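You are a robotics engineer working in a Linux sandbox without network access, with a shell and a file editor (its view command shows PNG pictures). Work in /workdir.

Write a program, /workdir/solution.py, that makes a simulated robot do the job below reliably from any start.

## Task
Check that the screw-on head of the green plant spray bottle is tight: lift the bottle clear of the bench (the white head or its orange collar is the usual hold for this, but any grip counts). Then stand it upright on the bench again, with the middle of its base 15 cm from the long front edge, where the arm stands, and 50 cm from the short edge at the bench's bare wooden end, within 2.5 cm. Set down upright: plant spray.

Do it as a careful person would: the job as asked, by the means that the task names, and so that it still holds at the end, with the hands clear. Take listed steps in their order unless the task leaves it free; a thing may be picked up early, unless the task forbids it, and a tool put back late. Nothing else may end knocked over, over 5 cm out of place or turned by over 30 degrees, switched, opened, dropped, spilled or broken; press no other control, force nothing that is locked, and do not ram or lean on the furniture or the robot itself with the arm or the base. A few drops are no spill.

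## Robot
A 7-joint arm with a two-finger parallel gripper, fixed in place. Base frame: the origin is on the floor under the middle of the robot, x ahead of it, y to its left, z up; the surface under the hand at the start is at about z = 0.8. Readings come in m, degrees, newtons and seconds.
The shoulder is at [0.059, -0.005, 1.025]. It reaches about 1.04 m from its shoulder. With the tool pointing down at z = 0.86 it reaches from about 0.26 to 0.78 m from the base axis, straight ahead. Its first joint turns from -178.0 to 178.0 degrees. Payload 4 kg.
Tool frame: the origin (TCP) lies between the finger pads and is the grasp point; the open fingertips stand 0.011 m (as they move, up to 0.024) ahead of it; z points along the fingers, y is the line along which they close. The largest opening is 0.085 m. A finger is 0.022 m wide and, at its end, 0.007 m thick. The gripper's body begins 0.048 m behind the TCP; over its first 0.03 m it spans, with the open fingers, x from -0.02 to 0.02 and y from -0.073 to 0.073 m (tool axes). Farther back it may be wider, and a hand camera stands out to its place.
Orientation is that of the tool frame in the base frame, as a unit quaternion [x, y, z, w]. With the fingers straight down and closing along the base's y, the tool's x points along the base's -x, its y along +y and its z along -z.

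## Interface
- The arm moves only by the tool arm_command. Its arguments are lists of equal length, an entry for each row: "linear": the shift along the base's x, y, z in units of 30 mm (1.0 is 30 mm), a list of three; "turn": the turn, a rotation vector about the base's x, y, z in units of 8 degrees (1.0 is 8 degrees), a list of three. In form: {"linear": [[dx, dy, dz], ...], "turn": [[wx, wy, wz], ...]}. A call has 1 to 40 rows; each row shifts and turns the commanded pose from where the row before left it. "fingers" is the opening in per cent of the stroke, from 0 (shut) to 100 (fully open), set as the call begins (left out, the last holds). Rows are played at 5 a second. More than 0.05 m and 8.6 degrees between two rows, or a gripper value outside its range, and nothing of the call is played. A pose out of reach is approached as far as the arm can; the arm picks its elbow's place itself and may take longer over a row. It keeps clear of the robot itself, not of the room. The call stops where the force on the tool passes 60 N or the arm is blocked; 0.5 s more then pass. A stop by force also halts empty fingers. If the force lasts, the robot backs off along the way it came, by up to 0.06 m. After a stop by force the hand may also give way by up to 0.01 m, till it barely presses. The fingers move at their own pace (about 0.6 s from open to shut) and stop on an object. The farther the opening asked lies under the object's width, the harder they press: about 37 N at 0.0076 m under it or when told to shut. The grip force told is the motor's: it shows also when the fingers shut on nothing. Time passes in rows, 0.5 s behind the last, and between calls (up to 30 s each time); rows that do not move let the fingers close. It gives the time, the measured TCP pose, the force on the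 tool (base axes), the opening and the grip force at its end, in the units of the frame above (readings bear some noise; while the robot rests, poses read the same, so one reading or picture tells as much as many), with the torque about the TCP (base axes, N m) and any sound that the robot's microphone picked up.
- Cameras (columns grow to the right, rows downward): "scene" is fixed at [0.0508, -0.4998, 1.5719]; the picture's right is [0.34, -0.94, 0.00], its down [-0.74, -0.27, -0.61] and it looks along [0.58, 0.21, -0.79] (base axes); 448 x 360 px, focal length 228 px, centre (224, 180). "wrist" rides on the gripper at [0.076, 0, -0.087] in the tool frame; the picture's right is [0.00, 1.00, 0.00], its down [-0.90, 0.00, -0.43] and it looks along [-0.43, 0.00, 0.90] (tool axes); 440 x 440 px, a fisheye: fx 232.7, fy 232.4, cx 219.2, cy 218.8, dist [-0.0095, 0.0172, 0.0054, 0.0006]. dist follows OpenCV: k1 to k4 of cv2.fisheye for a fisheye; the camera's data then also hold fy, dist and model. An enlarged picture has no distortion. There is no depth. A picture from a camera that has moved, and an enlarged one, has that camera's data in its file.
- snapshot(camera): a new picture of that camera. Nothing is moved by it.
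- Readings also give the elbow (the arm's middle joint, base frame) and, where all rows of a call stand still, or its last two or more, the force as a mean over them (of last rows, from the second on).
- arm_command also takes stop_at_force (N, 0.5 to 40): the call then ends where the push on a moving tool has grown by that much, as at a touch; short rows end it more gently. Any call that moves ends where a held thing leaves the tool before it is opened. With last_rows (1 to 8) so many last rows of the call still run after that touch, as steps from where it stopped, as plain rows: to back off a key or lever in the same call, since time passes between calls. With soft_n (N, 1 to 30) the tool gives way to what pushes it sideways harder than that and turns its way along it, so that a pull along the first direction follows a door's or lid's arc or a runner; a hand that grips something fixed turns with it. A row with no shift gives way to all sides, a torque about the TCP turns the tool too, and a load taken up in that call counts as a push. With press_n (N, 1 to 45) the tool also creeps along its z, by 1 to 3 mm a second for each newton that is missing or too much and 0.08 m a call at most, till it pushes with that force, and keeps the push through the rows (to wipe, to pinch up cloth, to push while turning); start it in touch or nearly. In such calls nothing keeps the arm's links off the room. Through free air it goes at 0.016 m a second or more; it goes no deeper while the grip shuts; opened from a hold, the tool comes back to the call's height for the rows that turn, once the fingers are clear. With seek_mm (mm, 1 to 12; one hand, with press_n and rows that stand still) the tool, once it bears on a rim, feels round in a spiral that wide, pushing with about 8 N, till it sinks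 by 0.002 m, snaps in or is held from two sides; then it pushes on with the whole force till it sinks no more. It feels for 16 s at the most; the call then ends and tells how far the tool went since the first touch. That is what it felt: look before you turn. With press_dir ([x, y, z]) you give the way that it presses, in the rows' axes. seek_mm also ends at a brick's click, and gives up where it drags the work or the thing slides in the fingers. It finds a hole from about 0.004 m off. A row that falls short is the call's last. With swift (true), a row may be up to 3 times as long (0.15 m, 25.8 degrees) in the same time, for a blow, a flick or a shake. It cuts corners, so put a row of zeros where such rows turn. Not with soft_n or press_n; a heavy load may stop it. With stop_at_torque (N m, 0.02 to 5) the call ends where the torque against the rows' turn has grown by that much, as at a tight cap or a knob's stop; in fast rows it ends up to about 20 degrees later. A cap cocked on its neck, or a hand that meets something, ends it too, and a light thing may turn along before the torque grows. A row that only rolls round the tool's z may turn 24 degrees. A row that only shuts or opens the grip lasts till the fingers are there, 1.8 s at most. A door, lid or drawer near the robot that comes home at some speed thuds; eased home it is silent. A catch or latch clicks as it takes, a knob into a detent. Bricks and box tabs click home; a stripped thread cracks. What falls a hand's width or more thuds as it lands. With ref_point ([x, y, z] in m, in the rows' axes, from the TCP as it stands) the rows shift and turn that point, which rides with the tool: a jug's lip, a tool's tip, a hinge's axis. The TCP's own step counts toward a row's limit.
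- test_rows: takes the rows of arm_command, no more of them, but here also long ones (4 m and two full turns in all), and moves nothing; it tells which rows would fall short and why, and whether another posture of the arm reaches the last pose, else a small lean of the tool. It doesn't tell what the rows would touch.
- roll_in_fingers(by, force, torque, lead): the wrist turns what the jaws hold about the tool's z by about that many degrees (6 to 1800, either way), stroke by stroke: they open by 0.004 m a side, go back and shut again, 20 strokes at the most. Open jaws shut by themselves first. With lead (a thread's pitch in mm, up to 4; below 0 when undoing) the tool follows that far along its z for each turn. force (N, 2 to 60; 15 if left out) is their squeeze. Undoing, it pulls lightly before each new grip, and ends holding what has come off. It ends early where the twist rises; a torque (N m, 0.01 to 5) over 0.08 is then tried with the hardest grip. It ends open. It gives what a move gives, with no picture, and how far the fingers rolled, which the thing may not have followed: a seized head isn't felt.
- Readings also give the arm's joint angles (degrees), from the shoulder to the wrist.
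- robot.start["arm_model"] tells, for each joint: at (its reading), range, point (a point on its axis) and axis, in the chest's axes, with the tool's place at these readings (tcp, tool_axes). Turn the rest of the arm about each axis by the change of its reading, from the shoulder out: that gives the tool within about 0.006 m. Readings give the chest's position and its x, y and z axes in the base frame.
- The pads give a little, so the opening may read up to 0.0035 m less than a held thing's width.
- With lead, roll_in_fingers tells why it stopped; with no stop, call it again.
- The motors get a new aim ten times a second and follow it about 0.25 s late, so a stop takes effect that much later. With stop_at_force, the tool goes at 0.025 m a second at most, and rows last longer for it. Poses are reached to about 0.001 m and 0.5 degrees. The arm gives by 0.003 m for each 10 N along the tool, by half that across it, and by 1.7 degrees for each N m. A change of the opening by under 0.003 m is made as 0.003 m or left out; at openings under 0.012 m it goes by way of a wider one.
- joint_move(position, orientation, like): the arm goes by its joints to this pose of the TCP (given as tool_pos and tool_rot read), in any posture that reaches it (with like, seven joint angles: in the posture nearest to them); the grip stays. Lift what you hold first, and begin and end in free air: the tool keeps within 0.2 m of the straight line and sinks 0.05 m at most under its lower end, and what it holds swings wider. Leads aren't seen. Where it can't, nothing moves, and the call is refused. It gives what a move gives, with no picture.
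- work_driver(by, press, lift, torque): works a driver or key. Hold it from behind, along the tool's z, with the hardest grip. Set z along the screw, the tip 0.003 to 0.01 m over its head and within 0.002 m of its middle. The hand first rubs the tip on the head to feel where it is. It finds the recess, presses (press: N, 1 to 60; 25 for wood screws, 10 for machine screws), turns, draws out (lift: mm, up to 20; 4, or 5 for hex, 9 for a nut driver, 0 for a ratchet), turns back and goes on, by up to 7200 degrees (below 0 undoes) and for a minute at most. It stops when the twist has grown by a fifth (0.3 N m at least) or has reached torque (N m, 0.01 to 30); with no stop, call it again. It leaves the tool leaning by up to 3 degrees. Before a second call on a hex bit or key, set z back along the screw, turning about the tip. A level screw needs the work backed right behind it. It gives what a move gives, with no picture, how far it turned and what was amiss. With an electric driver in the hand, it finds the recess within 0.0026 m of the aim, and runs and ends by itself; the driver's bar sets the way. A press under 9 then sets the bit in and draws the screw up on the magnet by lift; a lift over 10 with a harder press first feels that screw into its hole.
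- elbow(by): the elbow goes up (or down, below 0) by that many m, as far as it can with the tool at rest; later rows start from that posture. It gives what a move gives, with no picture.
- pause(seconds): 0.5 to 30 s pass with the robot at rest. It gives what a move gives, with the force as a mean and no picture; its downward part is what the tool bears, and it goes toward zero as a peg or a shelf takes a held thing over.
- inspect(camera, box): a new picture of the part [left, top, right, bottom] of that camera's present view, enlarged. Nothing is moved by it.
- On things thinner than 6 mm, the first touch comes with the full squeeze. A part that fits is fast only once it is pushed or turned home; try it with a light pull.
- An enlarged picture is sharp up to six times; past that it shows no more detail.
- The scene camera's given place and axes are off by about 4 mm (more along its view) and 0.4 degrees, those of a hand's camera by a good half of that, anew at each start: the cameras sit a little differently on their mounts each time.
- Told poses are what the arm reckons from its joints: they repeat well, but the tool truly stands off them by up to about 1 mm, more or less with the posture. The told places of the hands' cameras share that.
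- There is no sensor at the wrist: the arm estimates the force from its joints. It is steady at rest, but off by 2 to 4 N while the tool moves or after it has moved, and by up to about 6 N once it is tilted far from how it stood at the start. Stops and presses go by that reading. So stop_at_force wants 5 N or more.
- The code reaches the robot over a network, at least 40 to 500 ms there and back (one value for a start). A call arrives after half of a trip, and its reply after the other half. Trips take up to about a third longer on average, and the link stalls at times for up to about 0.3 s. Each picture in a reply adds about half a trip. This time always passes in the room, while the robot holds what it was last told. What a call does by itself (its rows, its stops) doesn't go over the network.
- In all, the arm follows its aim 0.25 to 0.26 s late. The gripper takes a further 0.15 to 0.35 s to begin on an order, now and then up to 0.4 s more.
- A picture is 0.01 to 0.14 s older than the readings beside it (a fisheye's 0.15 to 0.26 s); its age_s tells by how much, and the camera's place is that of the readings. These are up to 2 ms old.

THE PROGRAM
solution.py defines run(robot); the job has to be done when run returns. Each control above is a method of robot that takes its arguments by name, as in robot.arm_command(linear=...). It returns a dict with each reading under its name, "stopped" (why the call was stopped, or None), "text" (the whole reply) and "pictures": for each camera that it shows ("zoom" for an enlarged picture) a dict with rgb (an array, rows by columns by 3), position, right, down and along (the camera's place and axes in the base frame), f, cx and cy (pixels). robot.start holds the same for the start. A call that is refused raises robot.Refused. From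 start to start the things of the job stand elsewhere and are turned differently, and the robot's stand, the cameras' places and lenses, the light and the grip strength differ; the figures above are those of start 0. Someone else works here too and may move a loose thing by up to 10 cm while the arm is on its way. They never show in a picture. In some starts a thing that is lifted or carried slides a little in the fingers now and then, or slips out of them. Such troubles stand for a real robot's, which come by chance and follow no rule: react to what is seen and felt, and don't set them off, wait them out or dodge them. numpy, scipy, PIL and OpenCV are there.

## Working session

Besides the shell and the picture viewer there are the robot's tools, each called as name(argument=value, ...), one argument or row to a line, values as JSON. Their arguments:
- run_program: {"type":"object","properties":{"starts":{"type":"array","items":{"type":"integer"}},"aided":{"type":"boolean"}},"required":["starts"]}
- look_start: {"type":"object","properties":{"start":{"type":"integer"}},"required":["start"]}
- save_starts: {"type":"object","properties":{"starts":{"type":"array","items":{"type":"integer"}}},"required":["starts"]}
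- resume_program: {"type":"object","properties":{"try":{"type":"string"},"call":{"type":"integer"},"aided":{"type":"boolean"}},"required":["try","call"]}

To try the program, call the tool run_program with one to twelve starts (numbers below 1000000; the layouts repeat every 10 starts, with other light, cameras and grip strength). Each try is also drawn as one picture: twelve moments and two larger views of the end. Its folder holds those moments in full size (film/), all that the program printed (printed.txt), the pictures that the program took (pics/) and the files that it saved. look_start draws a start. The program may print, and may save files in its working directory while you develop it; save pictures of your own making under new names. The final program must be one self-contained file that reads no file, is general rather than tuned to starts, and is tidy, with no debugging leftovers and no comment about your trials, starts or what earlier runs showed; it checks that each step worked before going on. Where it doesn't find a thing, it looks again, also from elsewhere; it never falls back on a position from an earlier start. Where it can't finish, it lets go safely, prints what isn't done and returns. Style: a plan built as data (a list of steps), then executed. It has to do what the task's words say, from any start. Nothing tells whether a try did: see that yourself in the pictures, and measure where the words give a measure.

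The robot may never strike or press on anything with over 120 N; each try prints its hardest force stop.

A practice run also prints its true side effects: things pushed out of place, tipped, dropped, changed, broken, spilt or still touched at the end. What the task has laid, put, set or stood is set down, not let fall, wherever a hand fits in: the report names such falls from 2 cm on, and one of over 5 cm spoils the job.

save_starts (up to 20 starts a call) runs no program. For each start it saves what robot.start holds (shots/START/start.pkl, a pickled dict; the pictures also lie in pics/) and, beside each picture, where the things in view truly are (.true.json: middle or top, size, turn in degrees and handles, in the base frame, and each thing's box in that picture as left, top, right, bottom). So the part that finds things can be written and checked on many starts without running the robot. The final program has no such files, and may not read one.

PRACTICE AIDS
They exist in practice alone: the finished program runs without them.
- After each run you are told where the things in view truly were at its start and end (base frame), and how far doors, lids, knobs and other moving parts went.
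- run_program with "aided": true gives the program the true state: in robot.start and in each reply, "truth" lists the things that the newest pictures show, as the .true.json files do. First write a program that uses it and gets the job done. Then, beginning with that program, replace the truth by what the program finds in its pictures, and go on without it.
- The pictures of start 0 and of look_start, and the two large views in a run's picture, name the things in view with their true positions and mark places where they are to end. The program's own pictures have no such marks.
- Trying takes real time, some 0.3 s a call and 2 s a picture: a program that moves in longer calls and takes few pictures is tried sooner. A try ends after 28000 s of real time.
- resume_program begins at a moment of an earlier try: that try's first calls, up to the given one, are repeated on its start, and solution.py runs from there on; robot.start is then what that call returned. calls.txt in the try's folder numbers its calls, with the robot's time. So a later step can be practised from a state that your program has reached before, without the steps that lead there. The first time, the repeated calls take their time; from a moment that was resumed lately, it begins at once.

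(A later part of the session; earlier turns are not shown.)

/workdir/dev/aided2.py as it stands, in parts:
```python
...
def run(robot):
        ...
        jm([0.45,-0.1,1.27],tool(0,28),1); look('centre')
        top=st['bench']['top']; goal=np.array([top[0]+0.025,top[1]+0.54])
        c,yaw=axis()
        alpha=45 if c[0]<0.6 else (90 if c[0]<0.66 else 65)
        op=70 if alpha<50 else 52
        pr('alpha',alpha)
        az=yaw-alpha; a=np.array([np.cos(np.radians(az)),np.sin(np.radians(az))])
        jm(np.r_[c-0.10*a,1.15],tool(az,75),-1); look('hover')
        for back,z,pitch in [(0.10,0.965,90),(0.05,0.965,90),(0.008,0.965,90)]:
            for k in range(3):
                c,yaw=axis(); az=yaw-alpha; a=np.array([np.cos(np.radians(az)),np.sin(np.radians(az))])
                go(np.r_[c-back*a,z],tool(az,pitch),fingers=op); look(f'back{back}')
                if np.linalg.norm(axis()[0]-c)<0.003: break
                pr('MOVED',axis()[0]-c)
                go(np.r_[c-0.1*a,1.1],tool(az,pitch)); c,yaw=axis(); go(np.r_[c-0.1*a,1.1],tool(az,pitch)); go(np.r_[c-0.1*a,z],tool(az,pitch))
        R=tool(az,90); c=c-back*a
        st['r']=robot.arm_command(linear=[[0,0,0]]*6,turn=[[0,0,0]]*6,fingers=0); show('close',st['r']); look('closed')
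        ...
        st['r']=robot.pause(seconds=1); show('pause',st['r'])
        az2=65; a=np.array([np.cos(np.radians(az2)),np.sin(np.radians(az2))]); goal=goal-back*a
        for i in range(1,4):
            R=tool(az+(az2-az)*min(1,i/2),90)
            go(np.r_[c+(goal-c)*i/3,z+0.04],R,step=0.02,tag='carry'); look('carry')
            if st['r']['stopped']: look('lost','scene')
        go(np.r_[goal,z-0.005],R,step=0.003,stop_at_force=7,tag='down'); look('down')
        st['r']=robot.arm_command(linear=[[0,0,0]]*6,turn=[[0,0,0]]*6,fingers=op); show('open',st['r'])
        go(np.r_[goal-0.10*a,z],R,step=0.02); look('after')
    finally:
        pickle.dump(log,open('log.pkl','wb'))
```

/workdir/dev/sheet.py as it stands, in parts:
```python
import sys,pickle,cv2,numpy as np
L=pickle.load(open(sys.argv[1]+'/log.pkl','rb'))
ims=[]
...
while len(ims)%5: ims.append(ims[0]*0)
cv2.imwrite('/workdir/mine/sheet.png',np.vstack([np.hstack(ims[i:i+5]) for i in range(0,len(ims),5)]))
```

run_program(
  starts=[1,3,4,5,7,8,9,10,12,13,14,15],
  aided=true,
)

```text
start 1: the program ran to its end; ended at 56 s after 29 calls; force stops 0; side effects: none; picture: runs/007_start1/film.png
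truly, at the start (base frame, m): plant spray middle [0.549, -0.254, 0.912], turned -90.0 degrees; plant spray trigger middle [0.549, -0.223, 0.98], turned to -0.0 degrees (shut 0.0, open 20.0)
truly, at the end (base frame, m): plant spray middle [0.613, 0.2, 0.913], turned -88.0 degrees; plant spray trigger middle [0.61, 0.23, 0.981], turned to -0.0 degrees (shut 0.0, open 20.0); flat-nose pliers middle [0.602, 0.393, 0.807], turned -90.0 degrees; pliers handle middle [0.635, 0.402, 0.806], turned to 14.0 degrees (shut 0.0, open 14.0); front clamp screw middle [0.758, 0.41, 0.823], turned to 0.0 degrees (shut 0.0, open 1440.0); front clamp jaw middle [0.81, 0.41, 0.821], slid to 0.0 (shut 0.0, open 0.012); blue mini drawer middle [0.998, 0.156, 0.938], slid to -0.0 (shut 0.0, open 0.088); red mini drawer middle [0.998, 0.156, 0.996], slid to 0.0 (shut 0.0, open 0.088); mini drawer tower middle [0.998, 0.162, 0.919], turned -90.0 degrees; green mini drawer middle [0.998, 0.156, 0.88], slid to -0.0 (shut 0.0, open 0.088); pink mini drawer middle [0.998, 0.156, 0.822], slid to -0.0 (shut 0.0, open 0.088)
truly, parts that move: plant spray trigger turns from 0 (shut) to 20 (open) degrees: -0 at the start, -0 to -0 on the way, -0 at the end; pliers handle turns from 0 (shut) to 14 (open) degrees: 14 at the start, 14 to 14 on the way, 14 at the end; red mini drawer slides from 0 (shut) to 88 (open) mm: 0 at the start, 0 to 0 on the way, 0 at the end; front clamp screw turns from 0 (shut) to 1440 (open) degrees: 0 at the start, 0 to 0 on the way, 0 at the end; blue mini drawer slides from 0 (shut) to 88 (open) mm: -0 at the start, -0 to -0 on the way, -0 at the end; green mini drawer slides from 0 (shut) to 88 (open) mm: -0 at the start, -0 to -0 on the way, -0 at the end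; front clamp jaw slides from 0 (shut) to 12 (open) mm: 0 at the start, 0 to 0 on the way, 0 at the end; pink mini drawer slides from 0 (shut) to 88 (open) mm: -0 at the start, -0 to -0 on the way, -0 at the end

start 3: the program ran to its end; ended at 47 s after 29 calls; force stops 0; side effects: none; picture: runs/007_start3/film.png
truly, at the start (base frame, m): plant spray middle [0.617, -0.225, 0.912], turned -90.0 degrees; bench front top [0.545, -0.29, 0.8], turned -90.0 degrees; plant spray trigger middle [0.617, -0.194, 0.98], turned to -0.0 degrees (shut 0.0, open 20.0); front clamp screw middle [0.708, 0.41, 0.823], turned to 0.0 degrees (shut 0.0, open 1440.0)
truly, at the end (base frame, m): plant spray middle [0.561, 0.253, 0.912], turned -26.0 degrees; bench front top [0.545, -0.29, 0.8], turned -90.0 degrees; plant spray trigger middle [0.533, 0.266, 0.98], turned to -0.0 degrees (shut 0.0, open 20.0); front clamp screw middle [0.708, 0.41, 0.823], turned to 0.0 degrees (shut 0.0, open 1440.0); front clamp jaw middle [0.76, 0.41, 0.821], slid to 0.0 (shut 0.0, open 0.012); flat-nose pliers middle [0.63, 0.51, 0.807], turned -90.0 degrees; blue mini drawer middle [0.948, 0.156, 0.938], slid to -0.0 (shut 0.0, open 0.088); red mini drawer middle [0.948, 0.156, 0.996], slid to 0.0 (shut 0.0, open 0.088); mini drawer tower middle [0.948, 0.162, 0.919], turned -90.0 degrees; green mini drawer middle [0.948, 0.156, 0.88], slid to -0.0 (shut 0.0, open 0.088); pink mini drawer middle [0.948, 0.156, 0.822], slid to -0.0 (shut 0.0, open 0.088)
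truly, parts that move: plant spray trigger turns from 0 (shut) to 20 (open) degrees: -0 at the start, -0 to -0 on the way, -0 at the end; front clamp screw turns from 0 (shut) to 1440 (open) degrees: 0 at the start, 0 to 0 on the way, 0 at the end; red mini drawer slides from 0 (shut) to 88 (open) mm: 0 at the start, 0 to 0 on the way, 0 at the end; blue mini drawer slides from 0 (shut) to 88 (open) mm: -0 at the start, -0 to -0 on the way, -0 at the end; green mini drawer slides from 0 (shut) to 88 (open) mm: -0 at the start, -0 to -0 on the way, -0 at the end; front clamp jaw slides from 0 (shut) to 12 (open) mm: 0 at the start, 0 to 0 on the way, 0 at the end; pink mini drawer slides from 0 (shut) to 88 (open) mm: -0 at the start, -0 to -0 on the way, -0 at the end; pliers handle turns from 0 (shut) to 14 (open) degrees: 14 at the start, 14 to 14 on the way, 14 at the end

start 4: the program ran to its end; ended at 52 s after 29 calls; force stops 0; side effects: spray is still touched; spray trigger is still touched; picture: runs/007_start4/film.png
truly, at the start (base frame, m): plant spray middle [0.632, -0.292, 0.912], turned -90.0 degrees; bench front top [0.595, -0.34, 0.8], turned -90.0 degrees; plant spray trigger middle [0.632, -0.261, 0.98], turned to -0.0 degrees (shut 0.0, open 20.0)
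truly, at the end (base frame, m): plant spray middle [0.584, 0.13, 0.913], turned -36.0 degrees; bench front top [0.595, -0.34, 0.8], turned -90.0 degrees; plant spray trigger middle [0.544, 0.133, 0.976], turned to -0.0 degrees (shut 0.0, open 20.0); flat-nose pliers middle [0.602, 0.352, 0.807], turned -90.0 degrees; pliers handle middle [0.635, 0.361, 0.806], turned to 14.0 degrees (shut 0.0, open 14.0); blue mini drawer middle [0.998, 0.106, 0.938], slid to -0.0 (shut 0.0, open 0.088); red mini drawer middle [0.998, 0.106, 0.996], slid to 0.0 (shut 0.0, open 0.088); mini drawer tower middle [0.998, 0.112, 0.919], turned -90.0 degrees; green mini drawer middle [0.998, 0.106, 0.88], slid to -0.0 (shut 0.0, open 0.088); pink mini drawer middle [0.998, 0.106, 0.822], slid to -0.0 (shut 0.0, open 0.088)
truly, parts that move: plant spray trigger turns from 0 (shut) to 20 (open) degrees: -0 at the start, -0 to -0 on the way, -0 at the end; red mini drawer slides from 0 (shut) to 88 (open) mm: 0 at the start, 0 to 0 on the way, 0 at the end; pliers handle turns from 0 (shut) to 14 (open) degrees: 14 at the start, 14 to 14 on the way, 14 at the end; blue mini drawer slides from 0 (shut) to 88 (open) mm: -0 at the start, -0 to -0 on the way, -0 at the end; front clamp screw turns from 0 (shut) to 1440 (open) degrees: 0 at the start, 0 to 0 on the way, 0 at the end; green mini drawer slides from 0 (shut) to 88 (open) mm: -0 at the start, -0 to -0 on the way, -0 at the end; front clamp jaw slides from 0 (shut) to 12 (open) mm: 0 at the start, 0 to 0 on the way, 0 at the end; pink mini drawer slides from 0 (shut) to 88 (open) mm: -0 at the start, -0 to -0 on the way, -0 at the end

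start 5: the program ran to its end; ended at 54 s after 29 calls; force stops 0; side effects: none; picture: runs/007_start5/film.png
truly, at the start (base frame, m): plant spray middle [0.694, -0.131, 0.912], turned -90.0 degrees; bench front top [0.645, -0.29, 0.8], turned -90.0 degrees
truly, at the end (base frame, m): plant spray middle [0.665, 0.257, 0.912], turned -50.0 degrees; bench front top [0.645, -0.29, 0.8], turned -90.0 degrees; plant spray trigger middle [0.645, 0.281, 0.98], turned to -0.0 degrees (shut 0.0, open 20.0); front clamp screw middle [0.808, 0.41, 0.823], turned to 0.0 degrees (shut 0.0, open 1440.0); front clamp jaw middle [0.86, 0.41, 0.821], slid to 0.0 (shut 0.0, open 0.012); blue mini drawer middle [1.048, 0.156, 0.938], slid to -0.0 (shut 0.0, open 0.088); red mini drawer middle [1.048, 0.156, 0.996], slid to 0.0 (shut 0.0, open 0.088); flat-nose pliers middle [0.772, 0.51, 0.807], turned -90.0 degrees; mini drawer tower middle [1.048, 0.162, 0.919], turned -90.0 degrees; green mini drawer middle [1.048, 0.156, 0.88], slid to -0.0 (shut 0.0, open 0.088); pink mini drawer middle [1.048, 0.156, 0.822], slid to -0.0 (shut 0.0, open 0.088)
truly, parts that move: plant spray trigger turns from 0 (shut) to 20 (open) degrees: -0 at the start, -0 to -0 on the way, -0 at the end; red mini drawer slides from 0 (shut) to 88 (open) mm: 0 at the start, 0 to 0 on the way, 0 at the end; blue mini drawer slides from 0 (shut) to 88 (open) mm: -0 at the start, -0 to -0 on the way, -0 at the end; green mini drawer slides from 0 (shut) to 88 (open) mm: -0 at the start, -0 to -0 on the way, -0 at the end; pink mini drawer slides from 0 (shut) to 88 (open) mm: -0 at the start, -0 to -0 on the way, -0 at the end; front clamp screw turns from 0 (shut) to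 1440 (open) degrees: 0 at the start, 0 to 0 on the way, 0 at the end; front clamp jaw slides from 0 (shut) to 12 (open) mm: 0 at the start, 0 to 0 on the way, 0 at the end

start 7: the program ran to its end; ended at 56 s after 29 calls; force stops 0; side effects: none; picture: runs/007_start7/film.png
truly, at the start (base frame, m): plant spray middle [0.691, 0.079, 0.912], turned -90.0 degrees; bench front top [0.595, -0.24, 0.8], turned -90.0 degrees; plant spray trigger middle [0.691, 0.11, 0.98], turned to -0.0 degrees (shut 0.0, open 20.0); front clamp screw middle [0.758, 0.46, 0.823], turned to 0.0 degrees (shut 0.0, open 1440.0); flat-nose pliers middle [0.643, 0.56, 0.807], turned -90.0 degrees
truly, at the end (base frame, m): plant spray middle [0.615, 0.308, 0.912], turned -50.0 degrees; bench front top [0.595, -0.24, 0.8], turned -90.0 degrees; plant spray trigger middle [0.595, 0.331, 0.98], turned to -0.0 degrees (shut 0.0, open 20.0); front clamp screw middle [0.758, 0.46, 0.823], turned to 0.0 degrees (shut 0.0, open 1440.0); front clamp jaw middle [0.81, 0.46, 0.821], slid to 0.0 (shut 0.0, open 0.012); flat-nose pliers middle [0.643, 0.56, 0.807], turned -90.0 degrees; pliers handle middle [0.676, 0.569, 0.806], turned to 14.0 degrees (shut 0.0, open 14.0); blue mini drawer middle [0.998, 0.206, 0.938], slid to -0.0 (shut 0.0, open 0.088); red mini drawer middle [0.998, 0.206, 0.996], slid to 0.0 (shut 0.0, open 0.088); mini drawer tower middle [0.998, 0.212, 0.919], turned -90.0 degrees; green mini drawer middle [0.998, 0.206, 0.88], slid to -0.0 (shut 0.0, open 0.088); pink mini drawer middle [0.998, 0.206, 0.822], slid to -0.0 (shut 0.0, open 0.088)
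truly, parts that move: plant spray trigger turns from 0 (shut) to 20 (open) degrees: -0 at the start, -0 to -0 on the way, -0 at the end; front clamp screw turns from 0 (shut) to 1440 (open) degrees: 0 at the start, 0 to 0 on the way, 0 at the end; blue mini drawer slides from 0 (shut) to 88 (open) mm: -0 at the start, -0 to -0 on the way, -0 at the end; red mini drawer slides from 0 (shut) to 88 (open) mm: 0 at the start, 0 to 0 on the way, 0 at the end; green mini drawer slides from 0 (shut) to 88 (open) mm: -0 at the start, -0 to -0 on the way, -0 at the end; pink mini drawer slides from 0 (shut) to 88 (open) mm: -0 at the start, -0 to -0 on the way, -0 at the end; front clamp jaw slides from 0 (shut) to 12 (open) mm: 0 at the start, 0 to 0 on the way, 0 at the end; pliers handle turns from 0 (shut) to 14 (open) degrees: 14 at the start, 14 to 14 on the way, 14 at the end

start 8: the program ran to its end; ended at 65 s after 29 calls; force stops 0; side effects: none; picture: runs/007_start8/film.png
truly, at the start (base frame, m): plant spray middle [0.638, -0.178, 0.912], turned -90.0 degrees; bench front top [0.595, -0.29, 0.8], turned -90.0 degrees; plant spray trigger middle [0.638, -0.147, 0.98], turned to -0.0 degrees (shut 0.0, open 20.0)
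truly, at the end (base frame, m): plant spray middle [0.612, 0.253, 0.912], turned -25.0 degrees; plant spray trigger middle [0.585, 0.266, 0.98], turned to -0.0 degrees (shut 0.0, open 20.0); front clamp screw middle [0.758, 0.41, 0.823], turned to 0.0 degrees (shut 0.0, open 1440.0); front clamp jaw middle [0.81, 0.41, 0.821], slid to 0.0 (shut 0.0, open 0.012); flat-nose pliers middle [0.675, 0.51, 0.807], turned -90.0 degrees; pliers handle middle [0.708, 0.519, 0.806], turned to 14.0 degrees (shut 0.0, open 14.0); blue mini drawer middle [0.998, 0.156, 0.938], slid to -0.0 (shut 0.0, open 0.088); red mini drawer middle [0.998, 0.156, 0.996], slid to 0.0 (shut 0.0, open 0.088); mini drawer tower middle [0.998, 0.162, 0.919], turned -90.0 degrees; green mini drawer middle [0.998, 0.156, 0.88], slid to -0.0 (shut 0.0, open 0.088); pink mini drawer middle [0.998, 0.156, 0.822], slid to -0.0 (shut 0.0, open 0.088)
truly, parts that move: plant spray trigger turns from 0 (shut) to 20 (open) degrees: -0 at the start, -0 to -0 on the way, -0 at the end; red mini drawer slides from 0 (shut) to 88 (open) mm: 0 at the start, 0 to 0 on the way, 0 at the end; blue mini drawer slides from 0 (shut) to 88 (open) mm: -0 at the start, -0 to -0 on the way, -0 at the end; green mini drawer slides from 0 (shut) to 88 (open) mm: -0 at the start, -0 to -0 on the way, -0 at the end; front clamp screw turns from 0 (shut) to 1440 (open) degrees: 0 at the start, 0 to 0 on the way, 0 at the end; front clamp jaw slides from 0 (shut) to 12 (open) mm: 0 at the start, 0 to 0 on the way, 0 at the end; pink mini drawer slides from 0 (shut) to 88 (open) mm: -0 at the start, -0 to -0 on the way, -0 at the end; pliers handle turns from 0 (shut) to 14 (open) degrees: 14 at the start, 14 to 14 on the way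, 14 at the end

start 9: the program ran to its end; ended at 68 s after 29 calls; force stops 0; side effects: none; picture: runs/007_start9/film.png
truly, at the start (base frame, m): plant spray middle [0.495, -0.324, 0.912], turned -90.0 degrees; bench front top [0.595, -0.29, 0.8], turned -90.0 degrees
truly, at the end (base frame, m): plant spray middle [0.619, 0.257, 0.912], turned -70.0 degrees; bench front top [0.595, -0.29, 0.8], turned -90.0 degrees; plant spray trigger middle [0.609, 0.286, 0.98], turned to -0.0 degrees (shut 0.0, open 20.0); flat-nose pliers middle [0.602, 0.432, 0.807], turned -90.0 degrees; pliers handle middle [0.635, 0.441, 0.806], turned to 14.0 degrees (shut 0.0, open 14.0); front clamp screw middle [0.758, 0.41, 0.823], turned to 0.0 degrees (shut 0.0, open 1440.0); front clamp jaw middle [0.81, 0.41, 0.821], slid to 0.0 (shut 0.0, open 0.012); blue mini drawer middle [0.998, 0.156, 0.938], slid to -0.0 (shut 0.0, open 0.088); red mini drawer middle [0.998, 0.156, 0.996], slid to 0.0 (shut 0.0, open 0.088); mini drawer tower middle [0.998, 0.162, 0.919], turned -90.0 degrees; green mini drawer middle [0.998, 0.156, 0.88], slid to -0.0 (shut 0.0, open 0.088); pink mini drawer middle [0.998, 0.156, 0.822], slid to -0.0 (shut 0.0, open 0.088)
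truly, parts that move: plant spray trigger turns from 0 (shut) to 20 (open) degrees: -0 at the start, -0 to -0 on the way, -0 at the end; red mini drawer slides from 0 (shut) to 88 (open) mm: 0 at the start, 0 to 0 on the way, 0 at the end; blue mini drawer slides from 0 (shut) to 88 (open) mm: -0 at the start, -0 to -0 on the way, -0 at the end; pliers handle turns from 0 (shut) to 14 (open) degrees: 14 at the start, 14 to 14 on the way, 14 at the end; green mini drawer slides from 0 (shut) to 88 (open) mm: -0 at the start, -0 to -0 on the way, -0 at the end; pink mini drawer slides from 0 (shut) to 88 (open) mm: -0 at the start, -0 to -0 on the way, -0 at the end; front clamp screw turns from 0 (shut) to 1440 (open) degrees: 0 at the start, 0 to 0 on the way, 0 at the end; front clamp jaw slides from 0 (shut) to 12 (open) mm: 0 at the start, 0 to 0 on the way, 0 at the end

start 10: the program ran to its end; ended at 57 s after 29 calls; force stops 0; side effects: none; picture: runs/007_start10/film.png
truly, at the start (base frame, m): plant spray middle [0.586, -0.362, 0.912], turned -90.0 degrees; bench front top [0.545, -0.24, 0.8], turned -90.0 degrees; plant spray trigger middle [0.586, -0.331, 0.98], turned to -0.0 degrees (shut 0.0, open 20.0)
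truly, at the end (base frame, m): plant spray middle [0.566, 0.308, 0.912], turned -70.0 degrees; bench front top [0.545, -0.24, 0.8], turned -90.0 degrees; plant spray trigger middle [0.555, 0.337, 0.98], turned to -0.0 degrees (shut 0.0, open 20.0); flat-nose pliers middle [0.552, 0.493, 0.807], turned -90.0 degrees; pliers handle middle [0.585, 0.502, 0.806], turned to 14.0 degrees (shut 0.0, open 14.0); front clamp screw middle [0.708, 0.46, 0.823], turned to 0.0 degrees (shut 0.0, open 1440.0); front clamp jaw middle [0.76, 0.46, 0.821], slid to 0.0 (shut 0.0, open 0.012); blue mini drawer middle [0.948, 0.206, 0.938], slid to -0.0 (shut 0.0, open 0.088); red mini drawer middle [0.948, 0.206, 0.996], slid to 0.0 (shut 0.0, open 0.088); mini drawer tower middle [0.948, 0.212, 0.919], turned -90.0 degrees; green mini drawer middle [0.948, 0.206, 0.88], slid to -0.0 (shut 0.0, open 0.088); pink mini drawer middle [0.948, 0.206, 0.822], slid to -0.0 (shut 0.0, open 0.088)
truly, parts that move: plant spray trigger turns from 0 (shut) to 20 (open) degrees: -0 at the start, -0 to -0 on the way, -0 at the end; red mini drawer slides from 0 (shut) to 88 (open) mm: 0 at the start, 0 to 0 on the way, 0 at the end; blue mini drawer slides from 0 (shut) to 88 (open) mm: -0 at the start, -0 to -0 on the way, -0 at the end; green mini drawer slides from 0 (shut) to 88 (open) mm: -0 at the start, -0 to -0 on the way, -0 at the end; pink mini drawer slides from 0 (shut) to 88 (open) mm: -0 at the start, -0 to -0 on the way, -0 at the end; pliers handle turns from 0 (shut) to 14 (open) degrees: 14 at the start, 14 to 14 on the way, 14 at the end; front clamp screw turns from 0 (shut) to 1440 (open) degrees: 0 at the start, 0 to 0 on the way, 0 at the end; front clamp jaw slides from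 0 (shut) to 12 (open) mm: 0 at the start, 0 to 0 on the way, 0 at the end

start 12: the program crashed; ended at 15 s after 6 calls; force stops 0; side effects: none; picture: runs/007_start12/film.png
truly, at the start (base frame, m): plant spray middle [0.468, -0.087, 0.912], turned -90.0 degrees; bench front top [0.545, -0.29, 0.8], turned -90.0 degrees; plant spray trigger middle [0.468, -0.056, 0.98], turned to -0.0 degrees (shut 0.0, open 20.0)
truly, at the end (base frame, m): plant spray middle [0.468, -0.087, 0.912], turned -90.0 degrees; bench front top [0.545, -0.29, 0.8], turned -90.0 degrees; plant spray trigger middle [0.468, -0.056, 0.98], turned to -0.0 degrees (shut 0.0, open 20.0)
truly, parts that move: plant spray trigger turns from 0 (shut) to 20 (open) degrees: -0 at the start, -0 to -0 on the way, -0 at the end
Traceback (most recent call last):
  File "solution.py", line 60, in run
    jm(np.r_[c-0.10*a,1.15],tool(az,75),-1); look('hover')
    ~~^^^^^^^^^^^^^^^^^^^^^^^^^^^^^^^^^^^^^
  File "solution.py", line 32, in jm
    st['r']=robot.joint_move(position=list(p),orientation=list(R.as_quat()),like=q); show(f'jm {np.round(p,3)} {np.round(q)}',st['r'])
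            ~~~~~~~~~~~~~~~~^^^^^^^^^^^^^^^^^^^^^^^^^^^^^^^^^^^^^^^^^^^^^^^^^^^^^^^
Refused: it found no way there; nothing moved

start 13: the program ran to its end; ended at 55 s after 29 calls; force stops 0; side effects: none; picture: runs/007_start13/film.png
truly, at the start (base frame, m): plant spray middle [0.617, -0.225, 0.912], turned -90.0 degrees; bench front top [0.545, -0.29, 0.8], turned -90.0 degrees; plant spray trigger middle [0.617, -0.194, 0.98], turned to -0.0 degrees (shut 0.0, open 20.0)
truly, at the end (base frame, m): plant spray middle [0.562, 0.254, 0.912], turned -25.0 degrees; plant spray trigger middle [0.534, 0.267, 0.98], turned to -0.0 degrees (shut 0.0, open 20.0); front clamp screw middle [0.708, 0.41, 0.823], turned to 0.0 degrees (shut 0.0, open 1440.0); front clamp jaw middle [0.76, 0.41, 0.821], slid to 0.0 (shut 0.0, open 0.012); flat-nose pliers middle [0.63, 0.51, 0.807], turned -90.0 degrees; pliers handle middle [0.663, 0.519, 0.806], turned to 14.0 degrees (shut 0.0, open 14.0); blue mini drawer middle [0.948, 0.156, 0.938], slid to -0.0 (shut 0.0, open 0.088); red mini drawer middle [0.948, 0.156, 0.996], slid to 0.0 (shut 0.0, open 0.088); mini drawer tower middle [0.948, 0.162, 0.919], turned -90.0 degrees; green mini drawer middle [0.948, 0.156, 0.88], slid to -0.0 (shut 0.0, open 0.088); pink mini drawer middle [0.948, 0.156, 0.822], slid to -0.0 (shut 0.0, open 0.088)
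truly, parts that move: plant spray trigger turns from 0 (shut) to 20 (open) degrees: -0 at the start, -0 to -0 on the way, -0 at the end; red mini drawer slides from 0 (shut) to 88 (open) mm: 0 at the start, 0 to 0 on the way, 0 at the end; blue mini drawer slides from 0 (shut) to 88 (open) mm: -0 at the start, -0 to -0 on the way, -0 at the end; green mini drawer slides from 0 (shut) to 88 (open) mm: -0 at the start, -0 to -0 on the way, -0 at the end; front clamp screw turns from 0 (shut) to 1440 (open) degrees: 0 at the start, 0 to 0 on the way, 0 at the end; front clamp jaw slides from 0 (shut) to 12 (open) mm: 0 at the start, 0 to 0 on the way, 0 at the end; pink mini drawer slides from 0 (shut) to 88 (open) mm: -0 at the start, -0 to -0 on the way, -0 at the end; pliers handle turns from 0 (shut) to 14 (open) degrees: 14 at the start, 14 to 14 on the way, 14 at the end

start 14: the program ran to its end; ended at 55 s after 29 calls; force stops 0; side effects: spray is still touched; spray trigger is still touched; picture: runs/007_start14/film.png
truly, at the start (base frame, m): plant spray middle [0.632, -0.292, 0.912], turned -90.0 degrees; bench front top [0.595, -0.34, 0.8], turned -90.0 degrees; plant spray trigger middle [0.632, -0.261, 0.98], turned to -0.0 degrees (shut 0.0, open 20.0)
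truly, at the end (base frame, m): plant spray middle [0.585, 0.131, 0.912], turned -29.0 degrees; bench front top [0.595, -0.34, 0.8], turned -90.0 degrees; plant spray trigger middle [0.542, 0.128, 0.974], turned to -0.0 degrees (shut 0.0, open 20.0); flat-nose pliers middle [0.602, 0.352, 0.807], turned -90.0 degrees; pliers handle middle [0.635, 0.361, 0.806], turned to 14.0 degrees (shut 0.0, open 14.0); blue mini drawer middle [0.998, 0.106, 0.938], slid to -0.0 (shut 0.0, open 0.088); red mini drawer middle [0.998, 0.106, 0.996], slid to 0.0 (shut 0.0, open 0.088); mini drawer tower middle [0.998, 0.112, 0.919], turned -90.0 degrees; green mini drawer middle [0.998, 0.106, 0.88], slid to -0.0 (shut 0.0, open 0.088); pink mini drawer middle [0.998, 0.106, 0.822], slid to -0.0 (shut 0.0, open 0.088)
truly, parts that move: plant spray trigger turns from 0 (shut) to 20 (open) degrees: -0 at the start, -0 to -0 on the way, -0 at the end; red mini drawer slides from 0 (shut) to 88 (open) mm: 0 at the start, 0 to 0 on the way, 0 at the end; pliers handle turns from 0 (shut) to 14 (open) degrees: 14 at the start, 14 to 14 on the way, 14 at the end; blue mini drawer slides from 0 (shut) to 88 (open) mm: -0 at the start, -0 to -0 on the way, -0 at the end; front clamp screw turns from 0 (shut) to 1440 (open) degrees: 0 at the start, 0 to 0 on the way, 0 at the end; green mini drawer slides from 0 (shut) to 88 (open) mm: -0 at the start, -0 to -0 on the way, -0 at the end; front clamp jaw slides from 0 (shut) to 12 (open) mm: 0 at the start, 0 to 0 on the way, 0 at the end; pink mini drawer slides from 0 (shut) to 88 (open) mm: -0 at the start, -0 to -0 on the way, -0 at the end

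start 15: the program ran to its end; ended at 64 s after 29 calls; force stops 0; side effects: none; picture: runs/007_start15/film.png
truly, at the start (base frame, m): plant spray middle [0.694, -0.131, 0.912], turned -90.0 degrees; bench front top [0.645, -0.29, 0.8], turned -90.0 degrees; plant spray trigger middle [0.694, -0.1, 0.98], turned to -0.0 degrees (shut 0.0, open 20.0)
truly, at the end (base frame, m): plant spray middle [0.664, 0.256, 0.912], turned -50.0 degrees; bench front top [0.645, -0.29, 0.8], turned -90.0 degrees; plant spray trigger middle [0.644, 0.279, 0.98], turned to -0.0 degrees (shut 0.0, open 20.0); front clamp screw middle [0.808, 0.41, 0.823], turned to 0.0 degrees (shut 0.0, open 1440.0); front clamp jaw middle [0.86, 0.41, 0.821], slid to 0.0 (shut 0.0, open 0.012); blue mini drawer middle [1.048, 0.156, 0.938], slid to -0.0 (shut 0.0, open 0.088); red mini drawer middle [1.048, 0.156, 0.996], slid to 0.0 (shut 0.0, open 0.088); flat-nose pliers middle [0.772, 0.51, 0.807], turned -90.0 degrees; mini drawer tower middle [1.048, 0.162, 0.919], turned -90.0 degrees; green mini drawer middle [1.048, 0.156, 0.88], slid to -0.0 (shut 0.0, open 0.088); pink mini drawer middle [1.048, 0.156, 0.822], slid to -0.0 (shut 0.0, open 0.088)
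truly, parts that move: plant spray trigger turns from 0 (shut) to 20 (open) degrees: -0 at the start, -0 to -0 on the way, -0 at the end; red mini drawer slides from 0 (shut) to 88 (open) mm: 0 at the start, 0 to 0 on the way, 0 at the end; blue mini drawer slides from 0 (shut) to 88 (open) mm: -0 at the start, -0 to -0 on the way, -0 at the end; green mini drawer slides from 0 (shut) to 88 (open) mm: -0 at the start, -0 to -0 on the way, -0 at the end; pink mini drawer slides from 0 (shut) to 88 (open) mm: -0 at the start, -0 to -0 on the way, -0 at the end; front clamp screw turns from 0 (shut) to 1440 (open) degrees: 0 at the start, 0 to 0 on the way, 0 at the end; front clamp jaw slides from 0 (shut) to 12 (open) mm: 0 at the start, 0 to 0 on the way, 0 at the end
```

```bash
cd /workdir; cut -c1-300 runs/007_start4/out.txt; echo; tail -14 runs/007_start1/out.txt | cut -c1-300; grep -H -E "MOVED|stopped|short|left" runs/007_*/out.txt | grep -v ":down" | cut -c1-200; for s in 3 5 7 8 9 10 13 15; do echo $s $(grep -E "look (back0.008|closed|lifted|carry)" runs/007_start$s/out.txt | sed -E 's/.*\], (-?[0-9.]+), ([0-9]+), \[([0-9.]+).*/\1,\2,\3/'); done
```

```text
go [ 0.509 -0.19   1.16 ] 1.8 [0.5091, -0.19, 1.1602] F [0.02, -0.52, 1.85] w 0.0851 0.1 q [-4, 27, 38, 54, -17, 104, -145] ez 1.3973 None {}
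jm [0.5  0.38 1.25] [36. 20.  0. 51. -9. 83. 18.] 10.8 [0.5002, 0.3797, 1.2498] F [-0.9, -0.1, 0.1] w 0.0851 0.2 q [35, 20, -2, 50, -8, 83, 18] ez 1.4189 None {}
   look corner ([0.632, -0.292, 0.912], -90.0, 0, [0.8, 1.025]) None
jm [ 0.45 -0.1   1.27] [-22.  -5.   0.  76. -10.  82.  21.] 14.3 [0.4496, -0.1002, 1.2709] F [-0.5, 1.0, -0.7] w 0.0851 0.0 q [-20, -5, 2, 76, -10, 82, 22] ez 1.4439 None {}
   look centre ([0.632, -0.292, 0.912], -90.0, 0, [0.8, 1.025]) -0.0
alpha 90
jm [ 0.532 -0.3    1.15 ] [-60.  15.   0. 115.  82. -58. -52.] 22.4 [0.5318, -0.3, 1.1503] F [-2.5, 0.0, -0.8] w 0.0851 0.0 q [-60, 14, 0, 115, 82, -58, -52] ez 1.432 None {}
   look hover ([0.632, -0.292, 0.912], -90.0, 0, [0.8, 1.025]) -0.0
go [ 0.532 -0.3    0.965] 24.8 [0.5323, -0.2995, 0.9639] F [-2.01, -0.28, -0.69] w 0.044 0.1 q [-64, 53, -2, 126, 62, -88, 0] ez 1.279 None {}
   look back0.1 ([0.632, -0.292, 0.912], -90.0, 0, [0.8, 1.025]) -0.0
go [ 0.582 -0.3    0.965] 26.4 [0.5818, -0.3003, 0.9659] F [-1.43, -0.4, -2.32] w 0.0444 0.1 q [-58, 53, -4, 121, 56, -84, -3] ez 1.2781 None {}
   look back0.05 ([0.632, -0.292, 0.912], -90.0, 0, [0.8, 1.025]) -0.0
go [ 0.624 -0.3    0.965] 28.0 [0.6238, -0.3001, 0.9648] F [-2.29, -0.5, -3.64] w 0.044 0.2 q [-54, 54, -6, 116, 52, -80, -5] ez 1.273 None {}
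   look back0.008 ([0.632, -0.292, 0.912], -90.0, 0, [0.8, 1.025]) -0.0
close 30.4 [0.6238, -0.3002, 0.965] F [-3.0, -0.13, -3.05] w 0.0326 42.2 q [-54, 54, -6, 116, 52, -80, -5] ez 1.272 None {}
   look closed ([0.632, -0.292, 0.912], -90.0, 0, [0.8, 1.025]) -0.0
lift [ 0.624 -0.3    1.035] 33.3 [0.6237, -0.3002, 1.0343] F [-1.54, -0.55, -7.61] w 0.0326 41.8 q [-55, 44, -7, 117, 53, -74, -12] ez 1.329 None {}
   look lifted ([0.632, -0.292, 0.982], -90.0, 0, [0.869, 1.094]) -0.0
pause 35.1 [0.6237, -0.3002, 1.0342] F [-1.35, -0.6, -7.85] w 0.0326 41.9 q [-55, 44, -7, 117, 53, -74, -12] ez 1.329 None {}
carry [ 0.622 -0.136  1.005] 37.9 [0.6224, -0.1352, 1.005] F [-2.2, -0.35, -6.92] w 0.0326 41.7 q [-51, 50, -8, 111, 81, -80, -19] ez 1.2979 None {}
   look carry ([0.624, -0.124, 0.953], -58.0, 0, [0.84, 1.065]) -0.0
carry [0.619 0.028 1.005] 40.9 [0.6181, 0.0282, 1.0051] F [-2.39, -0.26, -6.25] w 0.0326 41.2 q [-39, 54, -13, 96, 100, -84, -31] ez 1.272 None {}
   look carry ([0.613, 0.036, 0.944], -34.0, 3, [0.83, 1.058]) -0.0
carry [0.617 0.193 1.005] 43.9 [0.6167, 0.1928, 1.0056] F [-2.25, 0.0, -6.01] w 0.0326 40.6 q [-25, 52, -19, 108, 84, -72, -19] ez 1.2871 None {}
   look carry ([0.611, 0.2, 0.945], -34.0, 3, [0.831, 1.059]) -0.0
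down [0.617 0.193 0.96 ] 47.5 [0.6169, 0.1926, 0.974] F [-2.0, -0.1, -4.4] w 0.0326 41.4 q [-24, 56, -19, 108, 84, -72, -15] ez 1.262 stopped in row 14: the force on the tool changed by as much as was asked; the commanded pose now lies on the row's line, as far along as the tool got {'stopped in row
   look down ([0.611, 0.201, 0.913], -34.0, 3, [0.799, 1.027]) -0.0
open 49.9 [0.6168, 0.1926, 0.9732] F [-1.96, -0.7, -3.77] w 0.0444 0.0 q [-24, 56, -19, 108, 84, -72, -15] ez 1.262 None {}
go [0.574 0.102 0.965] 52.1 [0.5741, 0.1023, 0.9652] F [-3.17, 1.06, -2.37] w 0.0444 0.0 q [-35, 56, -14, 111, 94, -79, -15] ez 1.2619 None {}
   look after ([0.584, 0.13, 0.913], -36.0, 19, [0.796, 1.03]) -0.0

lift [ 0.543 -0.268  1.035] 37.3 [0.5435, -0.268, 1.0352] F [-3.14, 1.71, -5.67] w 0.0325 34.9 q [-66, 55, -7, 83, 106, -97, -42] ez 1.2671 None {}
   look lifted ([0.549, -0.255, 0.983], -90.0, 0, [0.87, 1.095]) -0.0
pause 39.0 [0.5435, -0.268, 1.0351] F [-3.13, 1.82, -5.69] w 0.0325 34.7 q [-66, 55, -7, 83, 106, -97, -42] ez 1.2661 None {}
carry [ 0.568 -0.098  1.005] 41.8 [0.5682, -0.0978, 1.0051] F [-2.57, -0.27, -5.66] w 0.0325 35.1 q [-54, 53, -12, 99, 105, -88, -30] ez 1.2789 None {}
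   look carry ([0.572, -0.084, 0.953], -80.0, 0, [0.841, 1.066]) -0.0
carry [0.592 0.073 1.005] 44.8 [0.5926, 0.0718, 1.0055] F [-3.73, 0.11, -5.24] w 0.0325 35.1 q [-39, 52, -18, 105, 99, -78, -26] ez 1.2831 None {}
   look carry ([0.594, 0.086, 0.953], -70.0, 0, [0.841, 1.066]) -0.0
carry [0.617 0.243 1.005] 47.7 [0.6164, 0.2432, 1.0042] F [-3.44, 0.47, -5.92] w 0.0325 34.4 q [-23, 54, -26, 110, 78, -65, -13] ez 1.277 None {}
   look carry ([0.616, 0.246, 0.939], -88.0, 14, [0.817, 1.062]) -0.0
down [0.617 0.243 0.96 ] 50.7 [0.6164, 0.2432, 0.9803] F [-3.4, -0.3, -3.6] w 0.0325 33.7 q [-22, 57, -26, 109, 78, -66, -11] ez 1.2561 stopped in row 11: the force on the tool changed by as much as was asked; the commanded pose now lies on the row's line, as far along as the tool got {'stopped in r
   look down ([0.616, 0.247, 0.915], -88.0, 14, [0.793, 1.037]) -0.0
open 53.2 [0.6163, 0.2433, 0.9798] F [-3.86, 0.09, -3.53] w 0.06 0.1 q [-22, 57, -26, 109, 78, -66, -11] ez 1.257 None {}
go [0.574 0.152 0.965] 55.4 [0.5744, 0.1518, 0.9654] F [-2.75, 1.72, -1.11] w 0.06 0.0 q [-34, 57, -21, 114, 90, -72, -10] ez 1.2571 None {}
   look after ([0.614, 0.202, 0.913], -88.0, 2, [0.8, 1.026]) -0.0
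3 -91.0,0,0.8 -91.0,0,0.8 -90.0,0,0.869 -58.0,0,0.84 -26.0,0,0.84 -25.0,0,0.84
5 -90.0,0,0.8 -90.0,0,0.8 -90.0,0,0.868 -70.0,0,0.839 -50.0,0,0.839 -50.0,0,0.838
7 -90.0,0,0.8 -90.0,0,0.8 -91.0,0,0.87 -70.0,0,0.84 -50.0,0,0.841 -50.0,0,0.84
8 -91.0,0,0.8 -91.0,0,0.8 -91.0,1,0.869 -59.0,0,0.84 -26.0,1,0.839 -26.0,1,0.839
9 -90.0,0,0.8 -90.0,0,0.8 -90.0,0,0.87 -80.0,0,0.839 -70.0,0,0.84 -70.0,0,0.839
10 -90.0,0,0.8 -90.0,0,0.8 -90.0,0,0.869 -80.0,0,0.84 -70.0,0,0.84 -70.0,0,0.84
13 -91.0,0,0.8 -91.0,0,0.8 -91.0,0,0.869 -59.0,0,0.84 -26.0,0,0.84 -26.0,0,0.84
15 -90.0,0,0.8 -90.0,0,0.8 -90.0,0,0.869 -70.0,0,0.84 -50.0,0,0.839 -50.0,0,0.84
```

```bash
cd /workdir; cat > dev/sheet2.py <<'EOF'
import sys,pickle,cv2,numpy as np
# usage: sheet2.py size idx,idx run run ...
sz=int(sys.argv[1]); idx=[int(i) for i in sys.argv[2].split(',')]
rows=[]
for r in sys.argv[3:]:
    L=pickle.load(open('/workdir/runs/'+r+'/log.pkl','rb'))
    ims=[]
    for i in idx:
        e=L[i]; im=cv2.resize(e['pic']['rgb'][:,:,::-1].copy(),(sz,sz)); cv2.putText(im,r[4:]+' '+e['tag'],(5,20),0,0.6,(0,0,255),2); ims.append(im)
    rows.append(np.hstack(ims))
cv2.imwrite('/workdir/mine/sheet.png',np.vstack(rows))
EOF
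python3 dev/sheet2.py 380 2,3,7,-2,-1 007_start1 007_start4 007_start14; grep -E "look (lifted|carry|down)" runs/007_start14/out.txt
```

```text
   look lifted ([0.631, -0.292, 0.974], -91.0, 1, [0.861, 1.087]) -0.0
   look carry ([0.623, -0.125, 0.944], -58.0, 0, [0.832, 1.057]) -0.0
   look carry ([0.614, 0.038, 0.944], -26.0, 1, [0.832, 1.057]) -0.0
   look carry ([0.612, 0.202, 0.945], -26.0, 1, [0.832, 1.058]) -0.0
   look down ([0.613, 0.202, 0.913], -26.0, 1, [0.8, 1.025]) -0.0
```

View /workdir/mine/sheet.png

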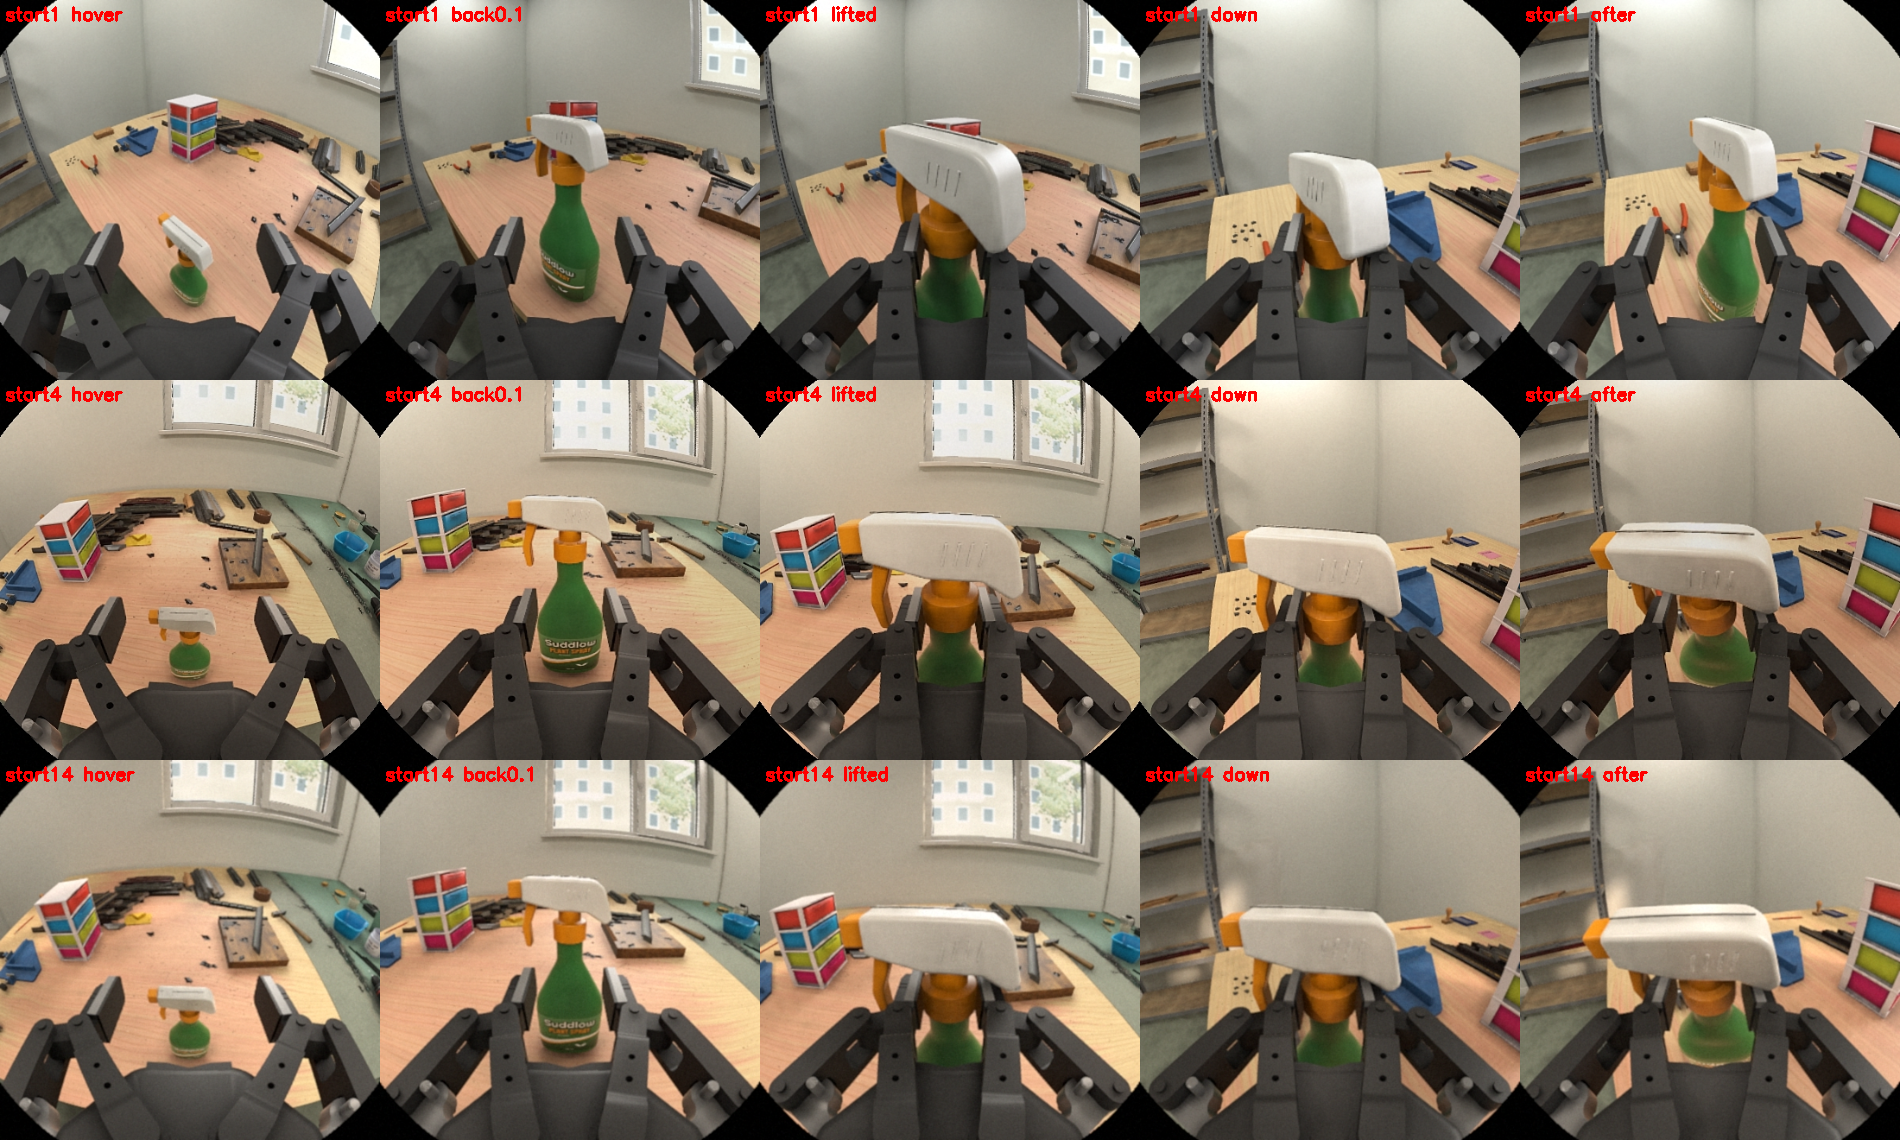

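```bash
cd /workdir; sed -e 's/0\.965,90/0.950,90/g' -e "s/go(np.r_\[goal-0.10\*a,z\],R,step=0.02); look('after')/go(np.r_[goal,z],R,step=0.004); go(np.r_[goal-0.10*a,z],R,step=0.02); look('after')/" dev/aided2.py > dev/aided3.py; diff dev/aided2.py dev/aided3.py; cp dev/aided3.py solution.py
```

```text
61c61
<         for back,z,pitch in [(0.10,0.965,90),(0.05,0.965,90),(0.008,0.965,90)]:
---
>         for back,z,pitch in [(0.10,0.950,90),(0.05,0.950,90),(0.008,0.950,90)]:
79c79
<         go(np.r_[goal-0.10*a,z],R,step=0.02); look('after')
---
>         go(np.r_[goal,z],R,step=0.004); go(np.r_[goal-0.10*a,z],R,step=0.02); look('after')
```

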